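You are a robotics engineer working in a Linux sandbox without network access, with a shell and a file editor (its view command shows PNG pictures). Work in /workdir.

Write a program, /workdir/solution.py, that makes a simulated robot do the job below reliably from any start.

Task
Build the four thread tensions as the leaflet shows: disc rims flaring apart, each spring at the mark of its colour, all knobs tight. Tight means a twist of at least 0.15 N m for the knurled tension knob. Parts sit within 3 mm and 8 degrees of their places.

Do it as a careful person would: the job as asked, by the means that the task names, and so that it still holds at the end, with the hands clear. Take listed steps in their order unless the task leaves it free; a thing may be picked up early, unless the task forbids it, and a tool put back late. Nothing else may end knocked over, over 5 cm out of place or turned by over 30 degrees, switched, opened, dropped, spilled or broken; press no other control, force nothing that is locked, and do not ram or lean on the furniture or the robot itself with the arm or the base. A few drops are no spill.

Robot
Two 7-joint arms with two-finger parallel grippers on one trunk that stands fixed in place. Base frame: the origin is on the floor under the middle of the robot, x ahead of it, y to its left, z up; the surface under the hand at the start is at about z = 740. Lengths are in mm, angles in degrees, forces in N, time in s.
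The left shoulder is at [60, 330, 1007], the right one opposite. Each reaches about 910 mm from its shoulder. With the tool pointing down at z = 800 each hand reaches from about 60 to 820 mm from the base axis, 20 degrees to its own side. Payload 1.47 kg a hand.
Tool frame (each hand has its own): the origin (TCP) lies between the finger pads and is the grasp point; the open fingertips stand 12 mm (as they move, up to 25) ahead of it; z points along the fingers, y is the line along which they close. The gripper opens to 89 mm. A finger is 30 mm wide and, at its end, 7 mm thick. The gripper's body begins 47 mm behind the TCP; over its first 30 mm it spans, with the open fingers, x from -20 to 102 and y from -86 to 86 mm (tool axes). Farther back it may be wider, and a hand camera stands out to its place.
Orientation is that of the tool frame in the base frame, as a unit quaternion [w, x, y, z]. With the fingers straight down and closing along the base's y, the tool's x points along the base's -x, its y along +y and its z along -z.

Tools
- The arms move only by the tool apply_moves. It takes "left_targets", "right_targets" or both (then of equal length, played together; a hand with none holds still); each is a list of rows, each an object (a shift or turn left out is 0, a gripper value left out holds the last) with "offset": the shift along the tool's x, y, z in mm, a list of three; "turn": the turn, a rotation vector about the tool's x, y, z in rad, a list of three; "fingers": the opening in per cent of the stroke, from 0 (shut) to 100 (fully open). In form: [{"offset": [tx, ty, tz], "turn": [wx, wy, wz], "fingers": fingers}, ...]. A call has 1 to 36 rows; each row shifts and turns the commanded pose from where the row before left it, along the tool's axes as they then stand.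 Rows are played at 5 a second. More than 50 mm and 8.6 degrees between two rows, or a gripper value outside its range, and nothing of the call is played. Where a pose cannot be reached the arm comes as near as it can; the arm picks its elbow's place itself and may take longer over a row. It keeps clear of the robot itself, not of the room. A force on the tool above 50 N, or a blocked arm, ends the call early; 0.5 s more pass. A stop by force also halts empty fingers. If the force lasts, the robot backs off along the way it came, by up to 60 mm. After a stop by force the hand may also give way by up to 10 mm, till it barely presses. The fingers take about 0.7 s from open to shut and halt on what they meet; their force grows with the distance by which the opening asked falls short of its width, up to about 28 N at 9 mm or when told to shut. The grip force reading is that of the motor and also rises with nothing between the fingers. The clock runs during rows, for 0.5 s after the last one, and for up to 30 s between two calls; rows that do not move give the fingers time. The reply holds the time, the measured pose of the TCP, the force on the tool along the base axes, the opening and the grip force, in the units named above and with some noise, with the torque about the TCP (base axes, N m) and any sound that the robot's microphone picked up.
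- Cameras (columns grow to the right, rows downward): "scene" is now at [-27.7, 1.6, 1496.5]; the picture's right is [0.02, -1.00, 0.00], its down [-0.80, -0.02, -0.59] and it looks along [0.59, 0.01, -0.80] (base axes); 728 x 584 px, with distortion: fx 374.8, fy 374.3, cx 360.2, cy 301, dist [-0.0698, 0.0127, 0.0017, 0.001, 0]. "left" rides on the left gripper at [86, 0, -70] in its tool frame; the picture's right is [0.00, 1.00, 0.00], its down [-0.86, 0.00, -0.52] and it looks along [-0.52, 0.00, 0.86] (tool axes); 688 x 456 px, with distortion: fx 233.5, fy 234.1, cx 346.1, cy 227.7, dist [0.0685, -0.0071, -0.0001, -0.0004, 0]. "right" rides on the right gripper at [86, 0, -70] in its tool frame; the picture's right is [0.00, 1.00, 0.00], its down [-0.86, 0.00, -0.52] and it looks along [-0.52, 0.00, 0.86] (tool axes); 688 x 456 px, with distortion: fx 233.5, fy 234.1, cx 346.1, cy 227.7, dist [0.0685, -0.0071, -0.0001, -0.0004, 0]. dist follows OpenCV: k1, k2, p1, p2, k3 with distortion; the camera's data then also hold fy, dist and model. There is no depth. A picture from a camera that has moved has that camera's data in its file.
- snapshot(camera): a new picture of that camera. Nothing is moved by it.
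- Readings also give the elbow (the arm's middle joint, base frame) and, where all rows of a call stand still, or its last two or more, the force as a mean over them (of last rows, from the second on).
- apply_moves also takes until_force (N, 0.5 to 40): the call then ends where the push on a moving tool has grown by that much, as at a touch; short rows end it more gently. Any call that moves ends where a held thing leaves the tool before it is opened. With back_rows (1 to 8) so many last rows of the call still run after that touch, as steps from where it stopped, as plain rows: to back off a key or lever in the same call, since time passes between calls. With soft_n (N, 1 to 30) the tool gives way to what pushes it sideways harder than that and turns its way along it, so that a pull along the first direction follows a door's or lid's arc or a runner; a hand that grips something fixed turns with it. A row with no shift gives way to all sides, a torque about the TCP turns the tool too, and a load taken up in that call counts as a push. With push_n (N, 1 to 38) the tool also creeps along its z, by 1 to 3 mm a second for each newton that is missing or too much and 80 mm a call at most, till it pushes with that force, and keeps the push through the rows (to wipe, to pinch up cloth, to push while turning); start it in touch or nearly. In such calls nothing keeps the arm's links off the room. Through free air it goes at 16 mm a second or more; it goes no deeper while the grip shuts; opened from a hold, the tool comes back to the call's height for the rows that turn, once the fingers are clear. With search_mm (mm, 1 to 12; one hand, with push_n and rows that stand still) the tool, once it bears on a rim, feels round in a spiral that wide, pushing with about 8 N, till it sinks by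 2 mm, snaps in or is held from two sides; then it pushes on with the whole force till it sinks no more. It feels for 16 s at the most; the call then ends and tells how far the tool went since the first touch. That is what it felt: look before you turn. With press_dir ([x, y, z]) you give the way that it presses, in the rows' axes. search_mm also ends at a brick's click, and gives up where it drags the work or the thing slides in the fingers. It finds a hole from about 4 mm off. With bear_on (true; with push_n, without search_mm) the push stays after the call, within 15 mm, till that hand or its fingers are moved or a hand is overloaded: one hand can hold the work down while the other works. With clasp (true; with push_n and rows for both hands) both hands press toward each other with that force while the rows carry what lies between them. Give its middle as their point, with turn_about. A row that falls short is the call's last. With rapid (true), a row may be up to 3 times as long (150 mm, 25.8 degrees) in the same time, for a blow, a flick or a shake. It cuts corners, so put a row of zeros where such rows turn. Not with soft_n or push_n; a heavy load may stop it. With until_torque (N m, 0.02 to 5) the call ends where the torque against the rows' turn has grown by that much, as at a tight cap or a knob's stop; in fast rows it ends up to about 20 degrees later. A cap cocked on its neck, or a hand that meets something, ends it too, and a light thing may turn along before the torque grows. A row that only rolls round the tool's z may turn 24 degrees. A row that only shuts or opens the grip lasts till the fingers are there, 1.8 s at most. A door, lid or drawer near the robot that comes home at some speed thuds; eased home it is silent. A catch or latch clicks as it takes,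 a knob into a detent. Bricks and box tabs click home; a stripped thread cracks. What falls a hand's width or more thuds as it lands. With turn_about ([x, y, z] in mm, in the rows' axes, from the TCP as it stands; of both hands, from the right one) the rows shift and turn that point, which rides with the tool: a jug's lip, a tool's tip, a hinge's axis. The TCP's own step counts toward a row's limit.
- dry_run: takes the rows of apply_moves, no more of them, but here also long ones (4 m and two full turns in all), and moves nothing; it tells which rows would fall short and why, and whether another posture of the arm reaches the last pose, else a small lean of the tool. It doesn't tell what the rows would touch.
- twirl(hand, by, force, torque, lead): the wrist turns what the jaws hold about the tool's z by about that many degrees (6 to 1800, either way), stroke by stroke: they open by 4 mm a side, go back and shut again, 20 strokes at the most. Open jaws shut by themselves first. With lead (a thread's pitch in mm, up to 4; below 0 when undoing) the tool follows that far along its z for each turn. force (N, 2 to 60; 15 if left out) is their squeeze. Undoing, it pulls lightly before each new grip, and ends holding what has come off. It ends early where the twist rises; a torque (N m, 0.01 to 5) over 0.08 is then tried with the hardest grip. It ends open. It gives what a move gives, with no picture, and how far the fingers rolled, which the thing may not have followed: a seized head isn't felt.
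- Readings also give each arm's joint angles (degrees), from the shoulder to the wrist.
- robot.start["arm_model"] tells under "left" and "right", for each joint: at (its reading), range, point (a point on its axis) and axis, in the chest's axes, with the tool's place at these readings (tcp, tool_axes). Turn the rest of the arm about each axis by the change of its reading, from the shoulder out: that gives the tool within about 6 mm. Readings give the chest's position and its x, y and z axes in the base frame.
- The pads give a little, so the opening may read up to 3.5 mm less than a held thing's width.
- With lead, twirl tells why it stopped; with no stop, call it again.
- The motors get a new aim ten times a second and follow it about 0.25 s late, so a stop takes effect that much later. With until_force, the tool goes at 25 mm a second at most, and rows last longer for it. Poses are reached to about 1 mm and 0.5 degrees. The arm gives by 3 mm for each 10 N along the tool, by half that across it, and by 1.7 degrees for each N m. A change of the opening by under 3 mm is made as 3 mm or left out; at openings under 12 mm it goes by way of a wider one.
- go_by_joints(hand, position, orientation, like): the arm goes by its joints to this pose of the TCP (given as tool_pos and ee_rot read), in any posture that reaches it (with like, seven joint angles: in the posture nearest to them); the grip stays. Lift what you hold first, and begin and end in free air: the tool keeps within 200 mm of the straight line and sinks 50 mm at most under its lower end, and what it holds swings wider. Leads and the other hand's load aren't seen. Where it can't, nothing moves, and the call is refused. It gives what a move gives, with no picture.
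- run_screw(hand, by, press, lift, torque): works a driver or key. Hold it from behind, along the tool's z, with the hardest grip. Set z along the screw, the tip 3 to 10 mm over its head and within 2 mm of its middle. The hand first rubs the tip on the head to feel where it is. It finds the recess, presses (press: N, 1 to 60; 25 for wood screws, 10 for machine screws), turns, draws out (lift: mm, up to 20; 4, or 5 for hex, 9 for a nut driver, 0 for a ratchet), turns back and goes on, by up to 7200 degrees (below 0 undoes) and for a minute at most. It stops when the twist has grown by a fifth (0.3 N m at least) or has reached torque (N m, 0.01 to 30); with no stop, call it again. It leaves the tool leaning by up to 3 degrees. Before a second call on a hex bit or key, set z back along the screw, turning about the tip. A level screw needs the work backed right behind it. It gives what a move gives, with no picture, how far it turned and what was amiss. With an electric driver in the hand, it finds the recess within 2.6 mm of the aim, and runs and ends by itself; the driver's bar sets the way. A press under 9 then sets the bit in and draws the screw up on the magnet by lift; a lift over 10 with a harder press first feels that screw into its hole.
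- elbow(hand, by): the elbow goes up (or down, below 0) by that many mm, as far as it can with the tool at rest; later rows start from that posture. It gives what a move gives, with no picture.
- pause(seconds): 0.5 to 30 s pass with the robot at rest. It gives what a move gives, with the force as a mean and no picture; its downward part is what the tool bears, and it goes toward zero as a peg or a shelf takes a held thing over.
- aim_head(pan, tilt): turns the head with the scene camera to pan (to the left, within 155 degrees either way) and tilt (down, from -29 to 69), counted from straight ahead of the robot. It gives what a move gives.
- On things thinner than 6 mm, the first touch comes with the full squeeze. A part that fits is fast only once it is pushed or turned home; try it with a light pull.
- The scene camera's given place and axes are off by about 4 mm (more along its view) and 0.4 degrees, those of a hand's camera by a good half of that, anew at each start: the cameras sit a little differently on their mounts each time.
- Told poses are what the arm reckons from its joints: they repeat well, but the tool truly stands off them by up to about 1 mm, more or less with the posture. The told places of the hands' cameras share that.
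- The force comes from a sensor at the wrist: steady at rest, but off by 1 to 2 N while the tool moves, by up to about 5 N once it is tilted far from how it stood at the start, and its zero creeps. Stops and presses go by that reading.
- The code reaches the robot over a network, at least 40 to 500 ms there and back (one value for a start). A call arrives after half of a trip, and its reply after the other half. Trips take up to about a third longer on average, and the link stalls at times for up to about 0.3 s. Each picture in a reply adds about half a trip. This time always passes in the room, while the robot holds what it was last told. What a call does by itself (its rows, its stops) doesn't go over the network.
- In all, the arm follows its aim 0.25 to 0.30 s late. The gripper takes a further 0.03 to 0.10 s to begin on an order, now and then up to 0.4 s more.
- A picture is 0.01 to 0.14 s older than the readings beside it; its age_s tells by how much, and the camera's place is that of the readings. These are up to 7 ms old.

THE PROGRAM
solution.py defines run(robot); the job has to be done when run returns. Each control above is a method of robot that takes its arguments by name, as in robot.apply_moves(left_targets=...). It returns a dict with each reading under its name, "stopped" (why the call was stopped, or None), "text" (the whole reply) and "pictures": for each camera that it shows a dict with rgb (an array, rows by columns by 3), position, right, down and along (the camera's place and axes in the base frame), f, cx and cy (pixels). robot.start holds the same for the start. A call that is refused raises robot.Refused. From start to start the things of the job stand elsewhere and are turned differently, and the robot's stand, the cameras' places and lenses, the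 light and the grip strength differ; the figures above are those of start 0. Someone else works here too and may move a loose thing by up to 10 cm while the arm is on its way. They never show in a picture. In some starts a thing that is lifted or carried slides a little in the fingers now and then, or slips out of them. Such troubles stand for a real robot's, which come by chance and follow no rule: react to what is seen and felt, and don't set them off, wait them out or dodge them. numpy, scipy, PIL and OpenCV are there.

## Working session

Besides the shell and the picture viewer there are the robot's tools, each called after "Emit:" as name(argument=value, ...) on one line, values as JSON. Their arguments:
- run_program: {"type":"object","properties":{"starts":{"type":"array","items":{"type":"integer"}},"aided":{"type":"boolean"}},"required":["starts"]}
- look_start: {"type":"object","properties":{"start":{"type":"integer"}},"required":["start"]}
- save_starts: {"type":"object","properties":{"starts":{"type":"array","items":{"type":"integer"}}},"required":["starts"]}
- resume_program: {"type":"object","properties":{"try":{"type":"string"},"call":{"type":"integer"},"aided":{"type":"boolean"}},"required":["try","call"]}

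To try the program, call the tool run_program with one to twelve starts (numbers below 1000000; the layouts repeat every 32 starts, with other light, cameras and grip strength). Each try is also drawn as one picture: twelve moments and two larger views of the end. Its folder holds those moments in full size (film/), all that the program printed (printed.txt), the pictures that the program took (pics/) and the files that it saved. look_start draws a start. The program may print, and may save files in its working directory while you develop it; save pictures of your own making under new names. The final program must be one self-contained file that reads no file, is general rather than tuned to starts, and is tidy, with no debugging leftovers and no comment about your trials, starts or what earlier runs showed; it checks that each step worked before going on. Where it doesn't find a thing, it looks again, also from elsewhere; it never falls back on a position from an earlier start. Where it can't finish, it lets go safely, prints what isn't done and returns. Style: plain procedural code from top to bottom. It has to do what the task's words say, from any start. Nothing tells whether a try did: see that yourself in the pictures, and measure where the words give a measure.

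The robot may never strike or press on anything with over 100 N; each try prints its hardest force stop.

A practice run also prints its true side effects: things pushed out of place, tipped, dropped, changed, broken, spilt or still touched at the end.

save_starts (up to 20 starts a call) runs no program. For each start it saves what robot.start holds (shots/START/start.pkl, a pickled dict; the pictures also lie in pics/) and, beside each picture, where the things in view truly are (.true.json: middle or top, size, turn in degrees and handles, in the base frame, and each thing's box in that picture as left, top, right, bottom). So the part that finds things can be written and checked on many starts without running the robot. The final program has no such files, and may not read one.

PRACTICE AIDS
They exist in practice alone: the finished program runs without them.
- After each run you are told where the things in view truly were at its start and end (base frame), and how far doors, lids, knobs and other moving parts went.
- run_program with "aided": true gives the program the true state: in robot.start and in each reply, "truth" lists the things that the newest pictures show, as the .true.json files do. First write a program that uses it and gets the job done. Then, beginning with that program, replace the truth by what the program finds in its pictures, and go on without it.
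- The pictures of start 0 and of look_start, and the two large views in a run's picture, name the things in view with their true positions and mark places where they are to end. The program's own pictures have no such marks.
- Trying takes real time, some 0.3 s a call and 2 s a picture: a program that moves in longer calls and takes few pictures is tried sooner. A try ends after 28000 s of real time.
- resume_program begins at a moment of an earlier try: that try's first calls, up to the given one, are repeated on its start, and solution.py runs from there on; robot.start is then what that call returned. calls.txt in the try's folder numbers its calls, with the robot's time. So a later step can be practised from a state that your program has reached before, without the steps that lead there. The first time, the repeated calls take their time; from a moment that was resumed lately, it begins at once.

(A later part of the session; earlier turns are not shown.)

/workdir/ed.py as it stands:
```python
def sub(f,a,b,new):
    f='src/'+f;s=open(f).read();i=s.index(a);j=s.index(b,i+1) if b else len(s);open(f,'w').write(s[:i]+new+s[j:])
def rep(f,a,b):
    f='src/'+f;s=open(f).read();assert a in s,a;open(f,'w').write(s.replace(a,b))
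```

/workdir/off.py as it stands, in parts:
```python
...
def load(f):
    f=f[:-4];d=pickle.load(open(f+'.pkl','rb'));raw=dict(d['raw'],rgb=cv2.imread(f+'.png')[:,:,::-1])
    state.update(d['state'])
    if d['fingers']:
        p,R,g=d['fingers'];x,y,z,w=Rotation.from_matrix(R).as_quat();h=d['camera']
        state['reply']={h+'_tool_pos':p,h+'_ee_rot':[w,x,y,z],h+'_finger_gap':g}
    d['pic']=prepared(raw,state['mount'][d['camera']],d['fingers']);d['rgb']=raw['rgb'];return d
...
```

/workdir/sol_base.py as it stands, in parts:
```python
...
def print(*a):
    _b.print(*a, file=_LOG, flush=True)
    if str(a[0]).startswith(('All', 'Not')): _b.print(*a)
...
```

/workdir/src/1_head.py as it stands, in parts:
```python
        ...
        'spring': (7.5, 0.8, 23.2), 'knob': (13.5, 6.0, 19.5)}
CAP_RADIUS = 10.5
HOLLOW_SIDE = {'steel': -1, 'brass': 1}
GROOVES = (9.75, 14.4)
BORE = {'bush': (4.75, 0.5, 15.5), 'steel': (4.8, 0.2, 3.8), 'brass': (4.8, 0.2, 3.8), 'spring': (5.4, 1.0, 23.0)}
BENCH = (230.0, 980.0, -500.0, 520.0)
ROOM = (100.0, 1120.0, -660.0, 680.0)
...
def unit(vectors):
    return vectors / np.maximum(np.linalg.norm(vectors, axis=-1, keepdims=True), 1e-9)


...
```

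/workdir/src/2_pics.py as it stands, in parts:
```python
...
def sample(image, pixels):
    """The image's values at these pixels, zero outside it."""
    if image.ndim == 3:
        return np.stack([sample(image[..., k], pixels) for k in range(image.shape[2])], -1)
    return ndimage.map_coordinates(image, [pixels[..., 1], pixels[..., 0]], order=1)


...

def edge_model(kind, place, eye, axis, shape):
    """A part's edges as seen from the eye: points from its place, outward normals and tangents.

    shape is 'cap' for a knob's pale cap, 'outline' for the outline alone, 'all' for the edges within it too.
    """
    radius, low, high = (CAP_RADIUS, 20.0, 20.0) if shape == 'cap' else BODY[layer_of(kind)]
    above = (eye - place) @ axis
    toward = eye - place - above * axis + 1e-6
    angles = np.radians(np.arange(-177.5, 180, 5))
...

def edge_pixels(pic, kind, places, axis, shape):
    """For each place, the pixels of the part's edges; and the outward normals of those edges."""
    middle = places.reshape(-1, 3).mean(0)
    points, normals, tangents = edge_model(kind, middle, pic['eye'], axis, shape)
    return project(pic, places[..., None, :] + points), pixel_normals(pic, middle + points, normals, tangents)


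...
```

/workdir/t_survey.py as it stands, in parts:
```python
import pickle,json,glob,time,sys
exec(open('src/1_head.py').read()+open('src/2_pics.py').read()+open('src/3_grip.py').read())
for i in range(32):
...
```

```bash
cd /workdir && cat src/6_work.py
```

```text
# ---------------------------------------------------------------- planning a grip

def opening(kind):
    return SIZE[layer_of(kind)][0] + (10 if kind in DISCS else 13)


def planned_hold(kind, tilt):
    """Where a part's place is to be in the tool frame when it is gripped at this tilt."""
    axes = tool_axes(0, tilt)
    tip = fingertip(SIZE[layer_of(kind)][0])
    if kind in DISCS:
        return np.array([0, 0, tip - 11]) - 2 * axes[2]
    through = np.array([-0.24 * tilt * (kind != 'knob'), 0, tip])
    lowest = np.array([-15.0 * np.sign(tilt), 0, tip])
    spare = {'bush': 2.0, 'spring': 3.0, 'knob': 6.0}[layer_of(kind)]
    return through - axes[2] * (spare + axes[2] @ (through - lowest))


def best_yaw(hand, place, hold, tilt, body, maps, wish, give=0.0):
    """The cost, the tool's axes and the rise above the place that suit best for working there.

    maps are height maps, each with the cost of touching it. The tool may stay up to give higher.
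    """
    best = (np.inf, None, 0.0)
    for turn in np.arange(-105, 106, 15):
        yaw = outward(hand, place) + turn
        axes = tool_axes(yaw, tilt)
        position = place - axes @ hold
        near, far = sorted(stretch(hand, np.r_[position[:2], z], axes) for z in (position[2], TRAVEL + 10))
        if near < 200 or far > WRIST_REACH:
            continue
        points = position + body @ axes.T
        lift = np.clip(1 - clearance(maps[1][0], points), 0, give)
        cost = (turn / 60) ** 2 + ((yaw - wish) / 60) ** 2 + (max(far - 590, 0) + max(310 - near, 0)) / 25 + lift / 10
        cost += sum(price for heights, price in maps if clearance(heights, points) + lift < 0.5)
        if cost < best[0]:
            best = (cost, axes, lift)
    return best


def priced_maps(heights):
    maps = [(widened(heights, margin), price) for margin, price in ((2, 25), (4, 6), (8, 2), (14, 1), (0, 100))]
    return maps + [(widened(state['clutter'], margin), price) for margin, price in ((2, 8), (10, 2))]


def plan_job(part, goal, index=None, hands=HANDS):
    """The best hand, tilt and headings to take a part and put it at a goal, on a stud or on the bench."""
    kind = part['kind']
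    body = gripper_points(opening(kind))
    from_maps, to_maps = priced_maps(skyline(but_part=part)), priced_maps(skyline(part, index))
    give = 0 if index is None else max(STUD_TOP - 14 - goal[2], 0)
    spare = 0 if kind in DISCS else SIZE[layer_of(kind)][1] / 2 - 2 - 4 * (kind == 'knob')
    best = None
    for hand, tilt in itertools.product(hands, (0,) if kind == 'knob' and index is not None else (0, 12, 24, 34, 44)):
        hold = planned_hold(kind, tilt)
        take = best_yaw(hand, part['place'], hold, tilt, body, from_maps, outward(hand, part['place']), spare)
        hold = hold - take[2] * tool_axes(0, tilt)[2]
        put = best_yaw(hand, goal, hold, tilt, body, to_maps, 0, give)
        cost = take[0] + put[0] + (((tilt - 24) / 12) ** 2 if kind != 'knob' else tilt / 12)
        if cost < (best['cost'] if best else 60):
            best = {'cost': cost, 'hand': hand, 'tilt': tilt, 'hold': hold, 'take': take[1], 'put': put[1],
                    'goal': goal, 'lift': put[2], 'index': index}
    return best


def free_spots():
    """Places in front of the robot where there is room to stand a part."""
    taken = widened(np.maximum(skyline(), state['clutter']), 50)
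    spots = grid((340, 480, -120, 160), TABLE, 20).reshape(-1, 3)
    spots = spots[taken[cells(spots)] == TABLE]
    return spots[np.argsort(apart(spots, [400, 20, 0]))]


def plan_part(part, index):
    """A plan straight to the stud, or else one to a free spot from where there is such a plan."""
    seat = np.r_[stud_top(state['panel']['scene'], index)[:2], seat_height(state['built'][index])]
    plan = plan_job(part, seat, index)
    for spot in free_spots()[:1] if not plan else ():
        plan = plan_job(part, spot)
        if plan:
            plan['cost'] += 30
    return plan


# ---------------------------------------------------------------- taking a part

def is_genuine(pic, kind, place):
    """Whether what stands there has such a part's hole, or its cap if it is a knob."""
    width, height = SIZE[layer_of(kind)]
    ring = np.array([level(angle) for angle in range(0, 360, 20)])

    def share(surface, radius):
        return sample(likeness(pic, surface), project(pic, place + height * UP + radius * ring)).mean()

    def brightness(radius):
        return sample(pic['value'], project(pic, place + height * UP + radius * ring)).mean()

    if kind == 'bush':
        return share('bush', 7.5) > 0.6 and share('bush', 3) > 0.5
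    if kind == 'knob':
        return share('bush', 12) > 0.5 and share('bush', 5) < 0.4
    if kind in HUES:
        return share(kind, 6.3) > 0.55 and brightness(2) < 0.8 * brightness(6.3)
    return True


def close_look(hand, part):
    """Looks for the part round about where it was and notes its place. Tells whether it is there."""
    pic, kind = look(hand), part['kind']
    others = [other['place'] for other in state['parts'] if other is not part and other['kind'] == kind]
    found = [best_place(pic, kind, part['place'], 9)]
    if found[0][1] < 0.55:
        found = [(place, score) for place, score in sightings(pic, kind, around(part['place'], 115))
                 if not panel_area(place) and all(apart(place, other) > 15 for other in others)]
    for place, score in found:
        if score >= 0.55 and is_genuine(pic, kind, place):
            part['place'] = fit_edges(pic, kind, place, UP, np.eye(3)[:2])[0]
            part['score'] = 1.0
            return True
    return False


def forget(part):
    state['parts'] = [other for other in state['parts'] if other is not part]


def is_held(hand, kind):
    return abs(reading(hand, 'finger_gap') - SIZE[layer_of(kind)][0]) < 3.5


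def take(part, index, plan):
    """Picks the part up. Gives the plan with its place in the tool frame, or None if that failed."""
    kind = part['kind']
    for _ in range(4):
        hand, axes, expected, sure = plan['hand'], plan['take'], part['place'], part['score'] > 0.7
        if not travel(hand, expected - axes @ plan['hold'] + (55 if sure else 95) * UP, axes, gap=opening(kind)):
            return None
        if not close_look(hand, part):
            forget(part)
            state['refuted'].append(part)
            return None
        if sure and apart(part['place'], expected) < 6:
            break
        plan = plan_part(part, index)
        if not plan:
            return None
    else:
        return None
    grip = part['place'] - axes @ plan['hold']
    if not (glide(hand, (grip + 36 * UP, axes), step=15, until_force=6)
            and glide(hand, (grip + 6 * UP, axes), step=15, until_force=5)
            and glide(hand, (grip, axes), step=2, until_force=5)):
        rise(hand)
        return None
    position, axes = tool_pose(hand)
    set_fingers(hand, SIZE[layer_of(kind)][0] - SQUEEZE)
    if not is_held(hand, kind):
        set_fingers(hand, opening(kind))
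        rise(hand)
        return None
    forget(part)
    plan['hold'], plan['axis'] = (part['place'] - position) @ axes, axes[2]
    rise(hand, position[2] + 14, step=4)
    rise(hand)
    return plan


# ---------------------------------------------------------------- putting it on its stud

def measure_hold(pic, kind, plan):
    """Notes from the picture how the part now sits in the fingers. A turn is believed only if it is plain."""
    position, axes = tool_pose(plan['hand'])
    place, axis, pivot = position + axes @ plan['hold'], axes @ plan['axis'], axes[:, 1]
    middle = axis * SIZE[layer_of(kind)][1] / 2
    ways = np.array([np.cross(UP, pivot), pivot])
    shifts = np.array(list(itertools.product(np.arange(-10, 10.1, 0.5), (-1, -0.5, 0, 0.5, 1))))
    shape = 'cap' if kind == 'knob' else 'all'
    fits = []
    for turn in (0,) if kind == 'knob' else range(-20, 21, 4):
        along = turned(pivot * turn) @ axis
        places = place + middle - turned(pivot * turn) @ middle + shifts @ ways
        scores = edginess(pic, kind, places, along, shape) - 0.005 * np.abs(shifts).sum(1)
        if kind not in DISCS:
            scores += 0.3 * contrast(pic, kind, places, along)
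        found = fit_edges(pic, kind, places[np.argmax(scores)], along, ways, shape)
        fits.append((found[2] - 0.04 * (turn != 0) - 0.002 * abs(turn), found))
    place, axis, strength = max(fits, key=lambda fit: fit[0])[1]
    if strength > 0.25:
        plan['hold'], plan['axis'] = (place - position) @ axes, axis @ axes


def upright_axes(kind, plan):
    """The planned axes for putting, turned so that the part as it is held stands upright."""
    axis = plan['put'] @ plan['axis']
    lean = np.degrees(np.arcsin(np.cross(axis, UP) @ plan['put'][:, 1]))
    return plan['put'] if kind == 'knob' or abs(lean) < 3 else turned(plan['put'][:, 1] * lean) @ plan['put']


def feel_for_stud(kind, plan, touch, axes):
    """Lowers the part from just over its stud until it bears. Gives how far that is past the stud's top."""
    hand = plan['hand']
    glide(hand, (touch + 22 * UP, axes), step=25)
    if glide(hand, (touch + 10 * UP, axes), step=6, until_force=3):
        glide(hand, (touch + 4 * UP, axes), step=3, until_force=3)
    if not is_held(hand, kind) or apart(tool_pose(hand)[0], touch) > 2:
        return 0.0
    lower(hand, touch[2] - 13, 2.5)
    if is_held(hand, kind) and kind == 'knob':
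        command('apply_moves', **{f'{hand}_targets': [{'offset': [0, 0, 0]}] * 3}, push_n=6, search_mm=3)
    return touch[2] - tool_pose(hand)[0][2]


def thread_on(kind, plan):
    """Brings the held part over its stud and lowers it until the stud is in its hole."""
    hand, index = plan['hand'], plan['index']
    stud = stud_top(state['panel'][hand], index)
    for shift in ((0, 0), (0, 0), (1.2, 0), (-1.2, 0), (0, 1.2), (0, -1.2), (2.4, 0), (-2.4, 0)):
        axes = upright_axes(kind, plan)
        ahead, aside = np.cross(UP, axes[:, 1]), axes[:, 1]
        travel(hand, stud - 75 * ahead + 22 * UP - axes @ plan['hold'], axes)
        if not is_held(hand, kind):
            return False
        pic = look(hand)
        measure_hold(pic, kind, plan)
        panel = refit_panel(pic, state['panel'][hand], state['colours'])
        stud = stud if panel is None else stud_top(panel, index)
        axes = upright_axes(kind, plan)
        touch = stud + shift[0] * ahead + shift[1] * aside - axes @ plan['hold']
        depth = feel_for_stud(kind, plan, touch, axes)
        if not is_held(hand, kind):
            return False
        if depth > 11 or (kind == 'knob' and (depth > 2.3 or 'sank' in (state['reply']['stopped'] or ''))):
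            return True
        if depth < -1.5:
            plan['hold'] = plan['hold'] + (depth + 1) * axes[2]
        rise(hand, touch[2] + 22)
    return False


def lower_and_release(kind, plan):
    """Lowers the part as far as the fingers have room, lets go and draws back."""
    hand = plan['hand']
    position, axes = tool_pose(hand)
    drop = (position + axes @ plan['hold'])[2] - plan['goal'][2] - max(plan['lift'], 1.5)
    glide(hand, (position - drop * UP, axes), step=4, settle=0, until_force=4)
    set_fingers(hand, opening(kind))
    rise(hand, STUD_TOP + 42, step=15)


def is_seated(kind, plan):
    """Whether a picture shows the part at its level on the stud, where else the layer under it would show."""
    pic = look(plan['hand'])
    seat = np.r_[stud_top(state['panel'][plan['hand']], plan['index'])[:2], plan['goal'][2]]
    radii, height = {'bush': ([8], 16), 'steel': ([8.5], 3), 'brass': (np.arange(12, 17.1, 0.5), 3.5),
                     'spring': ([6, 7], 16)}[layer_of(kind)]
    facing = heading(pic['eye'] - seat)
    points = [[seat + radius * level(facing + angle) + height * UP for radius in radii] for angle in range(-60, 61, 15)]
    return sample(likeness(pic, kind), project(pic, np.array(points))).max(1).mean() > 0.55


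def screw_down(plan):
    """Runs the knob down its stud until it is tight. Tells whether it ended tight at its level."""
    hand, seat = plan['hand'], plan['goal']
    position, axes = tool_pose(hand)
    middle = np.r_[(position + axes @ plan['hold'])[:2], seat[2] + 29]
    stops = 0
    for _ in range(9):
        reply = command('twirl', hand=hand, by=1440, force=15, torque=TIGHT, lead=THREAD_LEAD)
        stops = stops + 1 if 'torque asked for' in (reply['stopped'] or '') else 0
        if stops == 2:
            break
        glide(hand, (middle + 4 * UP, plan['put']), (middle, plan['put']))
    glide(hand, (middle + 45 * UP, tool_pose(hand)[1]), (middle + 55 * UP, plan['put']), step=15)
    pic = look(hand)
    panel = refit_panel(pic, state['panel'][hand], state['colours'])
    stud = stud_top(state['panel'][hand] if panel is None else panel, plan['index'])
    places = stud + np.arange(-20, 5, 0.25)[:, None] * UP
    scores = contrast(pic, 'knob', places) + edginess(pic, 'knob', places, shape='cap')
    height = places[np.argmax(scores), 2] - stud[2] + STUD_TOP
    print('  knob height', height, scores.max())
    return stops == 2 and scores.max() > 0.8 and -5 < height - seat[2] < 2.5


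def stand_on_bench(kind, plan):
    """Sets the held part down at a free spot, for the other hand or another grip."""
    hand, axes = plan['hand'], plan['put']
    position = plan['goal'] - axes @ plan['hold']
    travel(hand, position + 6 * UP, axes)
    glide(hand, (position, axes), step=1, until_force=2)
    set_fingers(hand, opening(kind))
    rise(hand)
    state['parts'].append({'kind': kind, 'place': plan['goal'], 'score': 1.0})


# ---------------------------------------------------------------- the job

def choose(kind, index):
    """The part of this kind that is surest and easiest to take, with its plan."""
    options = [(part, plan_part(part, index)) for part in state['parts'] if part['kind'] == kind]
    options = [(part, plan) for part, plan in options if plan]
    return min(options, key=lambda option: option[1]['cost'] + 40 * max(0.7 - option[0]['score'], 0), default=None)


def add_layer(index):
    """Puts the next part on this stud."""
    layer = LAYERS[state['built'][index]]
    kind = state['colours'][index] if layer == 'spring' else layer
    for _ in range(10):
        option = choose(kind, index)
        if not option:
            survey()
            continue
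        plan = take(option[0], index, option[1])
        if not plan:
            continue
        if plan['index'] is None:
            stand_on_bench(kind, plan)
            continue
        if not thread_on(kind, plan):
            look(plan['hand'])
            survey()
            raise Trouble(f'the {layer} would not go on')
        if kind == 'knob':
            done = screw_down(plan)
        else:
            lower_and_release(kind, plan)
            done = is_seated(kind, plan)
        if not done:
            raise Trouble(f'the {layer} is not seated')
        state['built'][index] += 1
        return
    raise Trouble(f'no {layer} could be put on the {state["colours"][index]} stud')


def run(robot):
    state.clear()
    state.update(robot=robot, reply=robot.start, working=set(), parts=[], refuted=[], pins=[], built=[0] * 4,
                 mount={camera: np.zeros(6) for camera in (*HANDS, 'scene')})
    try:
        for hand in reversed(HANDS):
            park(hand)
        find_panel()
        for hand in HANDS:
            calibrate(hand)
        survey()
        for index in [0] * len(LAYERS) + [1, 2, 3] * len(LAYERS):
            add_layer(index)
        print('All four tensions are built.')
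    except Trouble as trouble:
        print(f'Not finished: {trouble}.')
    for hand in list(state['working']):
        park(hand)
```

```bash
cd /workdir && cat src/9_dev.py; cat ed.py; cat off.py; cat drops.py; cat t16.py; cat exp1.py
```

```text
# ---- dev
import pickle as _pk, copy as _cp, time as _tm
_L = {'n': 0, 'truth': []}
def _r(v, d=1): return np.round(v, d).tolist() if v is not None else None
def _st():
    return _cp.deepcopy({k: v for k, v in state.items() if k not in ('robot', 'reply', 'ground', 'wood', 'clutter')})
def look(camera):
    rep = state['robot'].snapshot(camera=camera)
    raw = rep['pictures'][camera]
    fingers = (*tool_pose(camera), reading(camera, 'finger_gap')) if camera in HANDS else None
    _L['n'] += 1
    t = rep.get('truth'); _L['truth'] = t if isinstance(t, list) else (t or {}).get('things', [])
    import inspect
    fr = inspect.stack()[1]
    loc = fr.frame.f_locals
    name = f"p{_L['n']:03d}_{fr.function}_{loc.get('kind') or (loc.get('part') or {}).get('kind') or camera}"
    cv2.imwrite(name + '.png', raw['rgb'][:, :, ::-1])
    _pk.dump({'raw': {k: v for k, v in raw.items() if k != 'rgb'}, 'fingers': fingers, 'camera': camera, 'truth': _L['truth'], 'state': _st(),
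              'loc': {k: _cp.deepcopy(loc[k]) for k in ('plan', 'part', 'kind', 'index') if k in loc}}, open(name + '.pkl', 'wb'))
    _L['name'] = name
    return prepared(raw, state['mount'][camera], fingers)
def _near(place, kind=None):
    c = [t for t in _L['truth'] if 'centre' in t and (kind is None or layer_of(kind) in t['name'])]
    if not c: return None
    t = min(c, key=lambda t: np.linalg.norm(np.array(t['centre']) - place))
    return t
def _wrap(name, after):
    f = globals()[name]
    def g(*a, **k):
        out = f(*a, **k)
        after(out, *a, **k)
        return out
    globals()[name] = g
def _t(): return f"[{state['reply']['t']:.0f}]"
def _cmd(out, name, **k):
    if out.get('stopped'):
        h = 'left' if 'left_targets' in k or k.get('hand') == 'left' else 'right'
        print('    stop', name, k.get('until_force'), out['stopped'][:40], _r(out[h + '_tool_pos']), out[h + '_ft_force'])
    snd = [l for l in out['text'].split('\n') if 'sound' in l.lower() or 'heard' in l.lower()]
    if snd: print('    SOUND', snd)
    if name == 'twirl': print('    twirl', out.get('fingers rolled'), out.get('strokes'), _r(out[k['hand'] + '_tool_pos']), out[k['hand'] + '_ft_force'], [l for l in out['text'].split('\n') if 'twist' in l or 'stop' in l])
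_wrap('command', _cmd)
_wrap('calibrate', lambda o, h: print(_t(), 'cal', h, _r(state['mount'][h], 2), _r(state['panel'][h], 2)))
_wrap('survey', lambda o: print(_t(), 'survey', _r(state['mount']['scene'][:3]), ' '.join(f"{p['kind']}({p['place'][0]:.0f},{p['place'][1]:.0f}){p['score']:.2f}" for p in state['parts'])))
def _ch(o, kind, index):
    print(_t(), '== choose', kind, index, o and (_r(o[0]['place']), o[1]['hand'], 'tilt', o[1]['tilt'], 'cost', _r(o[1]['cost']), 'yaws', _r([heading(o[1][k][:, 1]) + 90 for k in ('take', 'put')], 0), 'lift', _r(o[1]['lift']), o[1]['index']))
_wrap('choose', _ch)
def _cl(o, hand, part):
    t = _near(part['place'], part['kind'])
    print('  close', _L['name'], o, _r(part['place']), t and ('err', _r(part['place'][:2] - t['centre'][:2]), 'tilt', t['tilt']))
_wrap('close_look', _cl)
_wrap('take', lambda o, part, *a: print('  take', bool(o), o and (reading(o['hand'], 'finger_gap'), _r(o['hold']), _r(reading(o['hand'], 'joint angles'), 0))))
def _mh(o, pic, kind, plan):
    p, R = tool_pose(plan['hand']); mid = p + R @ (plan['hold'] + plan['axis'] * SIZE[layer_of(kind)][1] / 2)
    t = _near(mid, kind)
    print('  hold', _L['name'], o, _r(plan['hold']), 'lean', _r(np.degrees(np.arccos(np.clip((R @ plan['axis'])[2], -1, 1)))), 'J', _r(reading(plan['hand'], 'joint angles')[:3], 0), t and ('err', _r(mid - t['centre']), 'tilt', t['tilt']))
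_wrap('measure_hold', _mh)
_wrap('refit_panel', lambda o, pic, panel, c: print('  refit', None if o is None else _r(o - panel, 2)))
_wrap('thread_on', lambda o, kind, plan: print('  thread', o, _r(tool_pose(plan['hand'])[0] + tool_pose(plan['hand'])[1] @ plan['hold']), reading(plan['hand'], 'ft_force')))
def _se(o, kind, plan):
    t = _near(plan['goal'], kind)
    print('  seated', _L['name'], o, t and (t['centre'], t['tilt']))
_wrap('is_seated', _se)
_wrap('screw_down', lambda o, plan: print('  screwed', o))
def _gl(o, hand, *poses, **k):
    p, R = tool_pose(hand); e = p - poses[-1][0]
    if o and (np.linalg.norm(e) > 4.5 or _L.get('all')):
        print('    off', hand, _r(poses[-1][0]), _r(e), _r(np.degrees(Rotation.from_matrix(R @ poses[-1][1].T).as_rotvec())), 'stretch', _r(stretch(hand, *poses[-1]), 0), _r(reading(hand, 'joint angles'), 0), [l[:200] for l in state['reply']['text'].split('\n') if not l.startswith(('left_', 'right_', 'chest', 'head', 't:')) and 'joints allow' not in l])
_wrap('glide', _gl)

if 0: _wrap('travel', lambda o, h, g, R, **k: print('    J', h[0], _r(g, 0), _r(angles_of(R, 0), 0), _r(reading(h, 'joint angles'), 0)))
def _cmd2(out, name, **k):
    if k.get('search_mm'): print('    search', [l[:300] for l in out['text'].split('\n') if not l.startswith(('left_', 'right_', 'chest', 'head', 't:')) and 'joints allow' not in l])
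    if name == 'go_by_joints': _L.get('J') and print('    J', k['hand'], _r(out[k['hand'] + '_joint angles'], 0))
_wrap('command', _cmd2)
import builtins as _b
_LOG = open('log.txt', 'w')
def print(*a):
    _b.print(*a, file=_LOG, flush=True)
    if str(a[0]).startswith(('All', 'Not')): _b.print(*a)
_add = add_layer
def add_layer(index):
    try:
        _add(index)
    except Trouble as e:
        print('Not done', _t(), index, state['built'][index], e)
        state['built'][index] += 1
        for h in list(state['working']):
            set_fingers(h, 60); rise(h)
_wrap('swing', lambda o, h, g, R: o or print('    SWING refused', h, _r(g, 0), _r(angles_of(R, 0), 0), _r(stretch(h, g, R), 0), _r(reading(h, 'joint angles'), 0)))
def sub(f,a,b,new):
    f='src/'+f;s=open(f).read();i=s.index(a);j=s.index(b,i+1) if b else len(s);open(f,'w').write(s[:i]+new+s[j:])
def rep(f,a,b):
    f='src/'+f;s=open(f).read();assert a in s,a;open(f,'w').write(s.replace(a,b))
import pickle,json,glob,time,sys
exec(''.join(open(f).read() for f in sorted(glob.glob('/workdir/src/[1-8]_*.py'))))
def old(f,mount):
    d=pickle.load(open(f,'rb'));h='left' if np.linalg.norm(np.array(d['last']['left_tool_pos'])-d['pic']['position'])<130 else 'right'
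    state['reply']=d['last']
    return prepared(d['pic'],mount,(*tool_pose(h),reading(h,'finger_gap'))),h
def load(f):
    f=f[:-4];d=pickle.load(open(f+'.pkl','rb'));raw=dict(d['raw'],rgb=cv2.imread(f+'.png')[:,:,::-1])
    state.update(d['state'])
    if d['fingers']:
        p,R,g=d['fingers'];x,y,z,w=Rotation.from_matrix(R).as_quat();h=d['camera']
        state['reply']={h+'_tool_pos':p,h+'_ee_rot':[w,x,y,z],h+'_finger_gap':g}
    d['pic']=prepared(raw,state['mount'][d['camera']],d['fingers']);d['rgb']=raw['rgb'];return d
def draw(rgb,pic,items,centre,half=50,sc=3):
    c=project(pic,centre).astype(int);im=cv2.copyMakeBorder(np.ascontiguousarray(rgb[:,:,::-1]),400,400,400,400,0)
    c=np.clip(c,-300,[rgb.shape[1]+300,rgb.shape[0]+300]);o=c-half;im=cv2.resize(im[o[1]+400:o[1]+400+2*half,o[0]+400:o[0]+400+2*half],None,fx=sc,fy=sc,interpolation=cv2.INTER_CUBIC)
    for kind,place,axis,col in items:
        for u in (project(pic,place+edge_model(kind,place,pic['eye'],axis,'all')[0])-o+.5)*sc: cv2.rectangle(im,(int(u[0])-1,int(u[1])-1),(int(u[0]),int(u[1])),col,-1)
    return im
def mont(f,ims,cols):
    ims=list(ims)
    while len(ims)%cols: ims.append(ims[0]*0)
    cv2.imwrite(f,np.vstack([np.hstack(ims[k:k+cols]) for k in range(0,len(ims),cols)]))
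def label(im,s): cv2.putText(im,s,(3,13),0,.42,(0,255,255),1);return im
import re
def drops():
    out=[]
    for r in sorted(glob.glob('/workdir/runs/014_start*')):
        for l in open(r+'/log.txt'):
            m=re.match(r'DROP p(\d+)_add_layer_(\w+) \w+ \S+ (\[.*?\]) (.*)',l)
            if m:
                n=int(m[1]);t=eval(m[4])
                fs=[f for k in range(n-2,n+3) for f in glob.glob(f'{r}/p{k:03d}_add_layer_{m[2]}.png')]
                out.append(dict(kind=m[2],files=fs,at=np.array(eval(m[3])),true=None if t is None else np.array(t[0]),tilt=t and t[4]))
    return out
exec(open('off.py').read());exec(open('drops.py').read())
ims=[];last=None
for q in drops():
    if not eval(sys.argv[1]): continue
    r=q['files'][0].rsplit('/',1)[0]
    if r!=last:
        d=load(sorted(glob.glob(r+'/*survey*.png'))[0]);state['working']=set();state['refuted']=[];state.pop('rack',0);look=lambda c:d['pic'];survey();last=r
    ds=[load(f) for f in q['files'][-3:]];pics=[d['pic'] for d in ds];k=q['kind']
    map_rack(pics,around(q['at'],120));floor=-widened(-ground(),4)
    t0=time.time();S=suspects(pics,k,around(q['at'],170));out=[]
    T=[np.array(t['centre']) for d in ds for t in d['truth'] if (k if k in DISCS else layer_of(k)) in t['name']]
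    for s in S[:6]:
        if k in DISCS and abs(s[2]-779)<1: continue
        P=fit_part(pics,k,s,floor);p,a=P['place'],P['axis'];m=p+a*SIZE[layer_of(k)][1]/2
        it=q['true'] is not None and np.linalg.norm(m-q['true'])<8
        other=any(np.linalg.norm(m-t)<8 for t in T)
        cd=f" c{np.mean([coil_depth(pc,p,a) for pc in pics]):.2f}" if k in HUES else ''
        out.append((f"TRUE{(m-q['true']).round(1)}" if it else 'oth' if other else f"F{m.round().astype(int)}")+f" {lean_of(a):.0f} {P['score']:.2f}"+cd)
        if eval(sys.argv[2]): ims+=[label(draw(d['rgb'],d['pic'],[(k,p,a,(255,0,255))],m,half=32,sc=3),f"{k} {lean_of(a):.0f} {P['score']:.2f}") for d in ds]
    print(k,q['tilt'],len(S),' | '.join(out),flush=True)
if ims: mont(sys.argv[3],ims,9)

def _disc(near):
    rep = state['robot'].snapshot(camera='scene'); t = rep.get('truth'); _L['truth'] = t if isinstance(t, list) else t.get('things', [])
    c = [t for t in _L['truth'] if 'disc' in t['name']]
    t = min(c, key=lambda t: np.linalg.norm(np.array(t['centre']) - near)); return t['centre'], t['tilt']
def _pinch(hand, centre, tilt, hx):
    axes = tool_axes(outward(hand, centre), tilt)
    low = np.array([-15.0 * np.sign(tilt), 0, fingertip(42)])
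    aim = np.array([hx, 0, fingertip(34)])
    pos = np.r_[(centre - axes @ aim)[:2], TABLE - axes[2] @ low]
    travel(hand, pos + 30 * UP, axes, gap=42)
    glide(hand, (pos + 5 * UP, axes), step=8, until_force=4)
    lower(hand, pos[2] - 4, 2.5)
    print('touch', _r(tool_pose(hand)[0] - pos), reading(hand, 'ft_force'))
    set_fingers(hand, 25); print('gap', reading(hand, 'finger_gap'), reading(hand, 'ft_force'))
    p, R = tool_pose(hand); hold = (np.r_[centre[:2], TABLE + 2] - p) @ R
    rise(hand, p[2] + 14, step=4); rise(hand, 800); look(hand)
    print('PINCH', tilt, hx, reading(hand, 'finger_gap'), _disc(centre + 40 * UP), _r(hold))
    return hold, axes
def _put(hand, spot, hold, axes):
    pos = spot + 2 * UP - axes @ hold
    glide(hand, (pos + 40 * UP, axes)); glide(hand, (pos + 6 * UP, axes), step=10); lower(hand, pos[2] - 3, 2.5)
    set_fingers(hand, 46); rise(hand, 830)
def run(robot):
    state.clear()
    state.update(robot=robot, reply=robot.start, working=set(), parts=[], refuted=[], pins=[], built=[0] * 4,
                 mount={camera: np.zeros(6) for camera in (*HANDS, 'scene')})
    for hand in reversed(HANDS): park(hand)
    find_panel()
    for hand in HANDS: calibrate(hand)
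    survey()
    spot = free_spots()[0]
    part = [p for p in state['parts'] if p['kind'] == 'steel'][0]
    plan = plan_part(part, 0); plan = take(part, 0, plan); hand = plan['hand']
    axes = tool_axes(outward(hand, spot), plan['tilt']); travel(hand, spot + 60 * UP - axes @ plan['hold'], axes)
    _put(hand, spot, plan['hold'] + 2 * plan['axis'], axes)
    for rnd in range(2):
        for tilt, hx in ((24, -12), (40, -14), (12, -10), (0, 0)):
            park(hand); c, tl = _disc(spot); print('lies', c, tl)
            hold, axes = _pinch(hand, np.array(c), tilt, hx)
            if tilt: _put(hand, spot, hold, axes)
        other = [h for h in HANDS if h != hand][0]
        H = np.array([430.0, 0, 960])
        A = tool_axes(-90 * SIDE[hand], 90); B = tool_axes(-90 * SIDE[other], 90, 90 * SIDE[other])
        rise(hand)
        print('giver', cross_over(hand, H - A @ hold, A), _r(reading(hand, 'joint angles'), 0))
        h2 = np.array([0, 0, fingertip(34) - 7])
        print('taker', cross_over(other, H - B @ (h2 + [0, 0, 90]), B, gap=50), _r(reading(other, 'joint angles'), 0))
        look(other); look('scene')
        print(glide(other, (H - B @ (h2 + [0, 0, 30]), B), step=15, until_force=5), _r(tool_pose(other)[0]), state['reply']['text'][-500:])
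        look(other)
        print(glide(other, (H - B @ h2, B), step=4, until_force=5), _r(tool_pose(other)[0]), _r(H - B @ h2), state['reply']['text'][-500:])
        look(other); look('scene')
        set_fingers(other, 25); print('closed', reading(other, 'finger_gap'), reading(other, 'ft_force'), reading(hand, 'ft_force'))
        set_fingers(hand, 50); glide(hand, (H - A @ (hold + [0, 0, 120]), A), step=20); park(hand)
        look(other); print('after', reading(other, 'finger_gap'))
        hand = other; state['working'] = {hand}
        axes = tool_axes(outward(hand, spot), 0); print(travel(hand, spot + 60 * UP - axes @ h2, axes))
        _put(hand, spot, h2, axes)
    park(hand); print('lies', _disc(spot))
```

```bash
cd /workdir && cat t13.py; (time python3 t16.py "q['kind']=='knob'" True v/a.png) 2>&1 | tail -30
```

```text
exec(open('off.py').read())
for f in sys.argv[1:]:
    d=load(f);part=d['loc']['part'];pic=d['pic'];k=part['kind']
    p,s=best_place(pic,k,part['place'],9);print(f,p,s,edginess(pic,k,p,shape='all'),edginess(pic,k,p),is_genuine(pic,k,p), sample(pic['value'],project(pic,p+np.array([[r,0,0] for r in (0,8,12,15,20,30,50)]))).round(2))
Traceback (most recent call last):
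  File "/workdir/t16.py", line 14, in <module>
    P=fit_part(pics,k,s,floor);p,a=P['place'],P['axis'];m=p+a*SIZE[layer_of(k)][1]/2
  File "<string>", line 572, in fit_part
  File "<string>", line 561, in fit_pose
  File "<string>", line 466, in refined
  File "<string>", line 466, in <lambda>
  File "<string>", line 550, in merit
  File "<string>", line 541, in agreement
  File "<string>", line 541, in <genexpr>
  File "<string>", line 142, in sample
RuntimeError: input and output rank must be > 0

real	0m3.336s
user	0m3.034s
sys	0m0.291s
```

```bash
cd /workdir && ls runs; grep -l "held thing" runs/*/log.txt | while read f; do echo $f; grep -B4 -A2 "held thing" $f | cut -c1-190; done
```

```text
003_start7
004_start0
005_start0
006_start0
007_start0
008_start0
009_start0
010_start0
011_start0
012_start0
012_start1
012_start2
013_start10
013_start11
013_start12
013_start13
013_start2
013_start3
013_start4
013_start5
013_start6
013_start7
013_start8
013_start9
014_start0
014_start1
014_start2
014_start3
015_start14
015_start15
015_start16
015_start17
015_start18
015_start19
015_start20
015_start21
015_start22
015_start23
015_start24
015_start25
016_start0
017_start0
runs/015_start14/log.txt
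[1502] == choose knob 2 ([364.0, -284.5, 740.0], 'left', 'tilt', 0, 'cost', 2.5, 'yaws', [-64.0, -29.0], 'lift', 0.0, 2)
  close p083_close_look_knob True [365.8, -284.7, 740.0] None
  close p084_close_look_knob True [365.7, -284.4, 740.0] None
  take True (27.2, [0.4, 0.1, 31.4], [62.0, 50.0, 2.0, 55.0, -2.0, 75.0, 1.0])
    stop go_by_joints None stopped (left hand): the held thing left [430.6, -191.3, 917.1] [-4.3, -3.2, -2.5]
    SOUND ['heard: thud']
    SWING refused left [474.0, -99.0, 915.0] [0.0, -0.0, -29.0] 543.0 [55.0, 37.0, -1.0, 73.0, 0.0, 70.0, 10.0]
runs/015_start24/log.txt
  seated p036_is_seated_yellow True ([590.0, 88.0, 794.0], 0)
[307] == choose knob 0 ([391.0, -135.0, 740.0], 'left', 'tilt', 0, 'cost', 0.1, 'yaws', [-55.0, -10.0], 'lift', 0.0, 0)
  close p037_close_look_knob True [388.6, -132.7, 740.0] None
  take True (27.2, [-0.2, 0.1, 31.6], [54.0, 22.0, 1.0, 100.0, -1.0, 57.0, 0.0])
    stop go_by_joints None stopped (left hand): the held thing left [513.7, 97.9, 915.5] [0.3, 0.2, 0.8]
    SOUND ['heard: thud']
  thread False [516.1, 100.7, 839.9] [-0.1, 0.8, 1.1]
```

```bash
cd /workdir && python3 - <<'E'
exec(open('ed.py').read())
rep('2_pics.py',"return ndimage.map_coordinates(image, [pixels[..., 1], pixels[..., 0]], order=1)","return ndimage.map_coordinates(image, [pixels[..., 1:], pixels[..., :1]], order=1)[..., 0]")
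E
(time python3 t16.py "q['kind']=='knob'" True v/a.png) 2>&1 | tail -30
```

```text
knob None 43 F[ 435 -179  750] 1 1.87 | F[ 349 -195  750] 2 1.78 | F[ 221 -123  779] 134 0.39 | F[ 229 -263  774] 89 0.18 | F[ 570 -210  752] 1 0.78 | F[ 570 -137  779] 7 0.64
knob None 22 F[324  94 756] 124 0.69 | F[662 130 787] 95 0.37 | F[ 604 -131  756] 1 0.87 | F[ 370 -167  777] 9 0.66 | F[475 130 773] 91 0.30 | F[ 571 -211  750] 2 0.78
knob None 45 F[ 592 -170  753] 165 1.04 | F[ 608 -133  751] 2 1.93 | F[ 405 -192  805] 53 0.37 | F[591 -33 794] 44 0.32 | F[ 740 -135  793] 2 0.28 | F[637 -97 756] 135 -0.05
knob None 32 F[ 596 -180  753] 175 0.98 | F[ 400 -193  774] 120 0.40 | F[518  82 825] 45 0.25 | F[746 -57 793] 4 0.32 | F[746  14 790] 3 0.29 | F[ 589 -267  759] 131 0.23
knob None 40 F[521  34 751] 173 0.60 | F[451  20 753] 90 0.52 | F[ 558 -202  751] 1 1.88 | F[ 506 -236  750] 1 1.85 | F[502 -37 751] 0 2.00 | F[520 -86 752] 169 1.18
knob None 22 F[708  41 764] 48 0.29 | F[518  50 753] 92 0.57 | F[570 -29 768] 1 2.00 | F[653 -46 750] 2 0.66 | F[495   1 750] 177 0.55 | F[ 562 -188  767] 3 0.85
knob None 20 F[498   2 753] 89 0.57 | F[524  49 751] 177 0.53 | F[570 -28 768] 2 1.99 | F[ 552 -184  767] 5 0.74 | F[ 559 -201  750] 4 1.25 | F[500 -42 750] 1 1.89
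knob None 42 F[570 -29 768] 3 0.95 | F[523 -87 756] 124 0.72 | F[ 644 -105  755] 104 0.70 | F[503 -33 785] 47 0.29 | F[569 -70 820] 6 0.41 | F[530 -52 828] 47 0.28
knob None 47 F[ 435 -133  753] 86 0.51 | F[ 372 -172  754] 147 1.07 | F[349 -94 750] 2 1.85 | F[ 440 -230  762] 2 0.79 | F[178 -75 756] 76 0.25 | F[180 -84 750] 178 0.23
knob None 18 F[ 439 -134  751] 176 0.59 | F[ 454 -217  763] 10 0.57 | F[ 389 -153  770] 57 0.49 | F[346   5 762] 47 0.38 | F[334  10 753] 88 0.43 | F[594 -67 754] 53 0.21
knob None 44 F[ 436 -129  754] 88 0.55 | F[ 376 -172  755] 141 1.02 | F[ 460 -191  756] 133 0.85 | F[ 546 -249  751] 3 1.88 | F[604 -36 814] 100 0.24 | F[364 -43 803] 48 0.28
knob None 41 F[ 435 -130  753] 89 0.59 | F[ 380 -172  755] 102 0.70 | F[590 -75 757] 44 0.40 | F[ 457 -192  756] 133 0.93 | F[ 550 -258  750] 4 1.77 | F[ 597 -164  756] 27 0.42
knob None 43 F[ 410 -204  750] 1 2.03 | F[ 490 -198  751] 0 2.02 | F[ 510 -157  753] 91 0.58 | F[ 242 -133  753] 93 0.22 | F[ 240 -335  775] 131 0.32 | F[ 583 -274  774] 7 0.69
knob None 34 F[650 -34 754] 50 0.42 | F[ 532 -152  753] 88 0.65 | F[ 490 -198  750] 3 1.84 | F[ 673 -256  750] 2 1.86 | F[ 431 -203  771] 6 0.70 | F[ 676 -369  756] 123 0.26
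knob None 44 F[ 410 -204  750] 2 1.86 | F[ 531 -154  756] 135 0.69 | F[ 509 -115  751] 175 1.26 | F[ 664 -101  759] 39 0.16 | F[ 666 -177  760] 38 0.20 | F[ 664 -252  759] 1 0.72
knob None 36 F[ 533 -149  753] 92 0.39 | F[ 683 -324  754] 153 0.85 | F[ 528 -134  774] 134 0.49 | F[ 509 -114  750] 179 0.86 | F[660 -86 791] 2 0.42 | F[ 500 -220  827] 3 0.24

real	3m55.812s
user	3m53.626s
sys	0m0.726s
```

```bash
cd /workdir && python3 - <<'E'
import cv2,numpy as np
im=cv2.imread('v/a.png');print(im.shape)
def tile(q,k):
    n=(q*6+k)*3;r,c=divmod(n,9);return im[r*192:(r+1)*192,c*192:(c+3)*192]
sel=[(0,4),(0,5),(1,0),(1,2),(1,3),(2,0),(3,0),(4,0),(4,5),(5,3),(5,5),(7,0),(7,1),(7,2),(8,1),(9,1),(10,2),(11,1),(13,1),(14,1),(14,2),(15,1),(15,2),(15,3)]
rows=[np.hstack([tile(*s) for s in sel[k:k+3]]) for k in range(0,24,3)]
cv2.imwrite('v/b.png',np.vstack(rows))
E
grep -h "DROP.*knob" runs/014_start0/log.txt | head -4; python3 - <<'E'
import pickle,glob
f=sorted(glob.glob('/workdir/runs/014_start0/*add_layer_knob.pkl'))[0]
d=pickle.load(open(f,'rb'))
for t in d['truth']:
    if 'knob' in t['name']: print(t)
E
```

```text
(6144, 1728, 3)
DROP p038_add_layer_knob knob 0.23 [396.0, -121.0, 828.0] None
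DROP p092_add_layer_knob knob 0.55 [493.0, -41.0, 859.0] None
DROP p096_add_layer_knob knob 0 [573.0, -208.0, 828.0] None
DROP p101_add_layer_knob knob 0.49 [575.0, -92.0, 860.0] None
```

View /workdir/v/b.png

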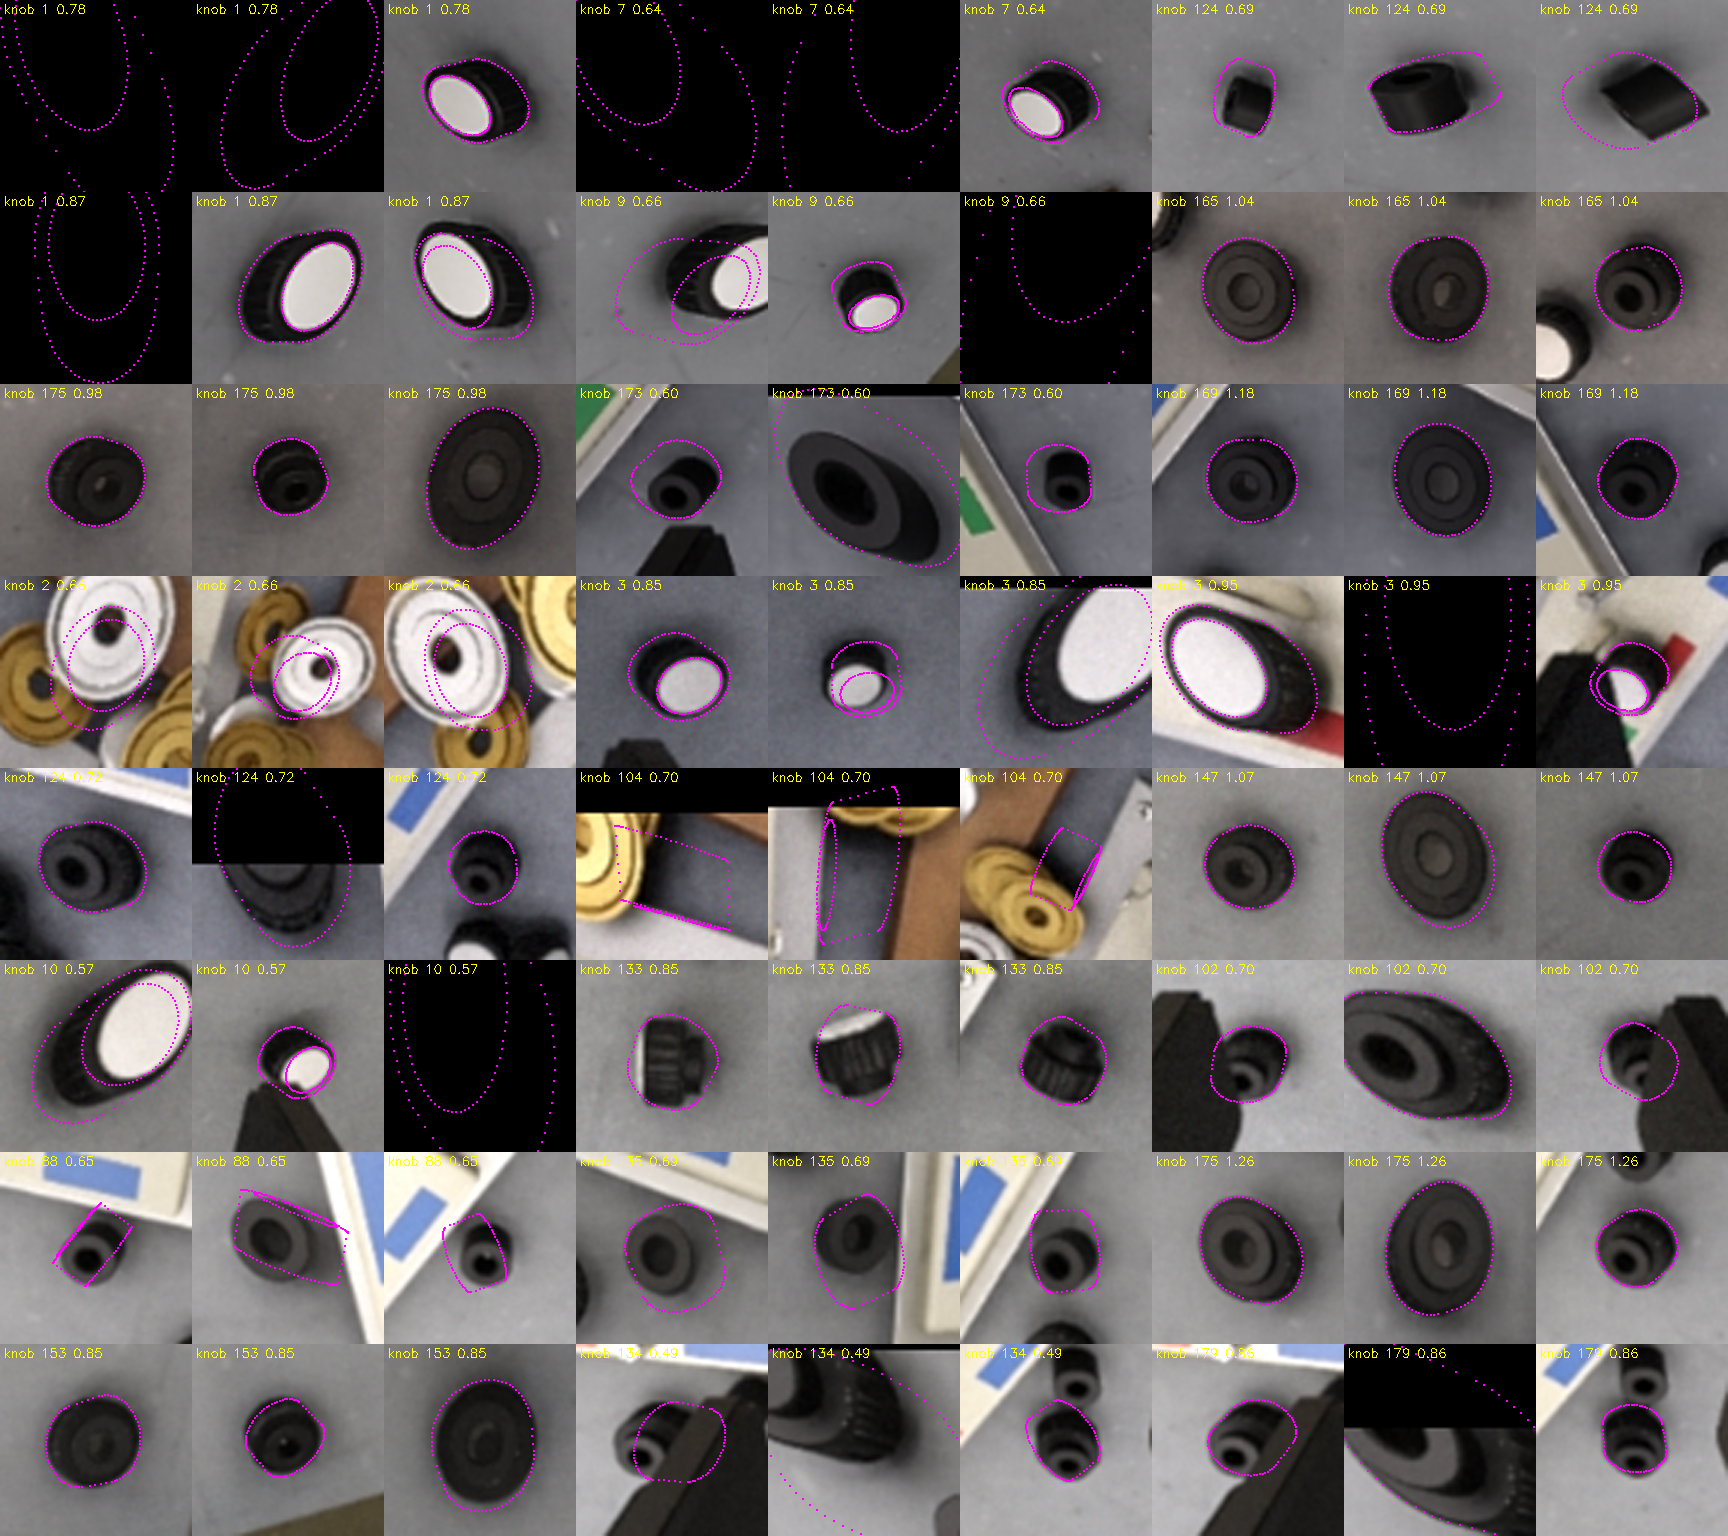

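```bash
cd /workdir && python3 - <<'E'
exec(open('ed.py').read())
rep('1_head.py',"CAP_RADIUS = 10.5\n","CAP_RADIUS = 10.5\nBOSS = (9.0, 0.0, 6.0)\n")
rep('1_head.py',"""BORE = {'bush': (4.75, 0.5, 15.5), 'steel': (4.8, 0.2, 3.8), 'brass': (4.8, 0.2, 3.8), 'spring': (5.4, 1.0, 23.0)}""",
"""BORE = {'bush': (4.75, 0.5, 15.5), 'steel': (4.8, 0.2, 3.8), 'brass': (4.8, 0.2, 3.8),
        'spring': (5.4, 1.0, 23.0), 'knob': (4.2, 0.2, 16.0)}""")
sub('2_pics.py','def edge_model','def edge_pixels','''def is_screened(points, eye, axis, solid, reach):
    """Which of the points lie in line with a cylinder (radius, low, high), within a reach toward the eye."""
    ray = points[:, None] + unit(eye - points)[:, None] * np.arange(*reach, 1.5)[:, None]
    along = ray @ axis
    return np.any((along > solid[1]) & (along < solid[2]) & (np.sum(ray * ray, -1) - along ** 2 < solid[0] ** 2), 1)


def cylinder_edges(eye, axis, solid, circles=()):
    """The outline of a cylinder (radius, low, high) and further circles on it: points, normals and tangents.

    Each circle is a radius, a height and a test that tells which of its points show.
    """
    radius, low, high = solid
    above = eye @ axis
    toward = eye - above * axis + 1e-6
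    angles = np.radians(np.arange(-177.5, 180, 5))
    radial = np.cos(angles)[:, None] * unit(toward) + np.sin(angles)[:, None] * np.cross(axis, unit(toward))
    tangents = np.cross(axis, radial)
    flank = np.arccos(min(1.0, radius / np.linalg.norm(toward)))
    near = np.abs(angles) < flank
    edges = []
    for height, sign, facing in ((high, 1, above > high), (low, -1, above < low)):
        normals = radial if facing else np.tile(sign * axis, (len(radial), 1))
        edges.append([column[near ^ facing] for column in (radius * radial + height * axis, normals, tangents)])
    count = int(0.35 * (high - low) * flank * np.linalg.norm(toward) / np.linalg.norm(eye))
    for side in radial[[np.argmin(np.abs(angles - flank)), np.argmin(np.abs(angles + flank))]]:
        heights = np.linspace(low, high, count + 2)[1:-1, None]
        edges.append((radius * side + heights * axis, np.tile(side, (count, 1)), np.tile(axis, (count, 1))))
    for size, height, shows in circles:
        points = size * radial + height * axis
        edges.append([column[shows(points, near)] for column in (points, radial, tangents)])
    return [np.concatenate(column) for column in zip(*edges)]


def edge_model(kind, place, eye, axis, shape):
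    pass

''')
E
git -C /workdir status 2>/dev/null | head -2; cp src_bak_015/2_pics.py /tmp/old_pics.py; grep -n "def edge_model" -A45 /tmp/old_pics.py | head -5
```

```text
235:def edge_model(kind, place, eye, axis, shape):
236-    """A part's edges as seen from the eye: points from its place, outward normals and tangents.
237-
238-    shape is 'cap' for a knob's pale cap, 'outline' for the outline alone, 'all' for the edges within it too.
239-    """
```

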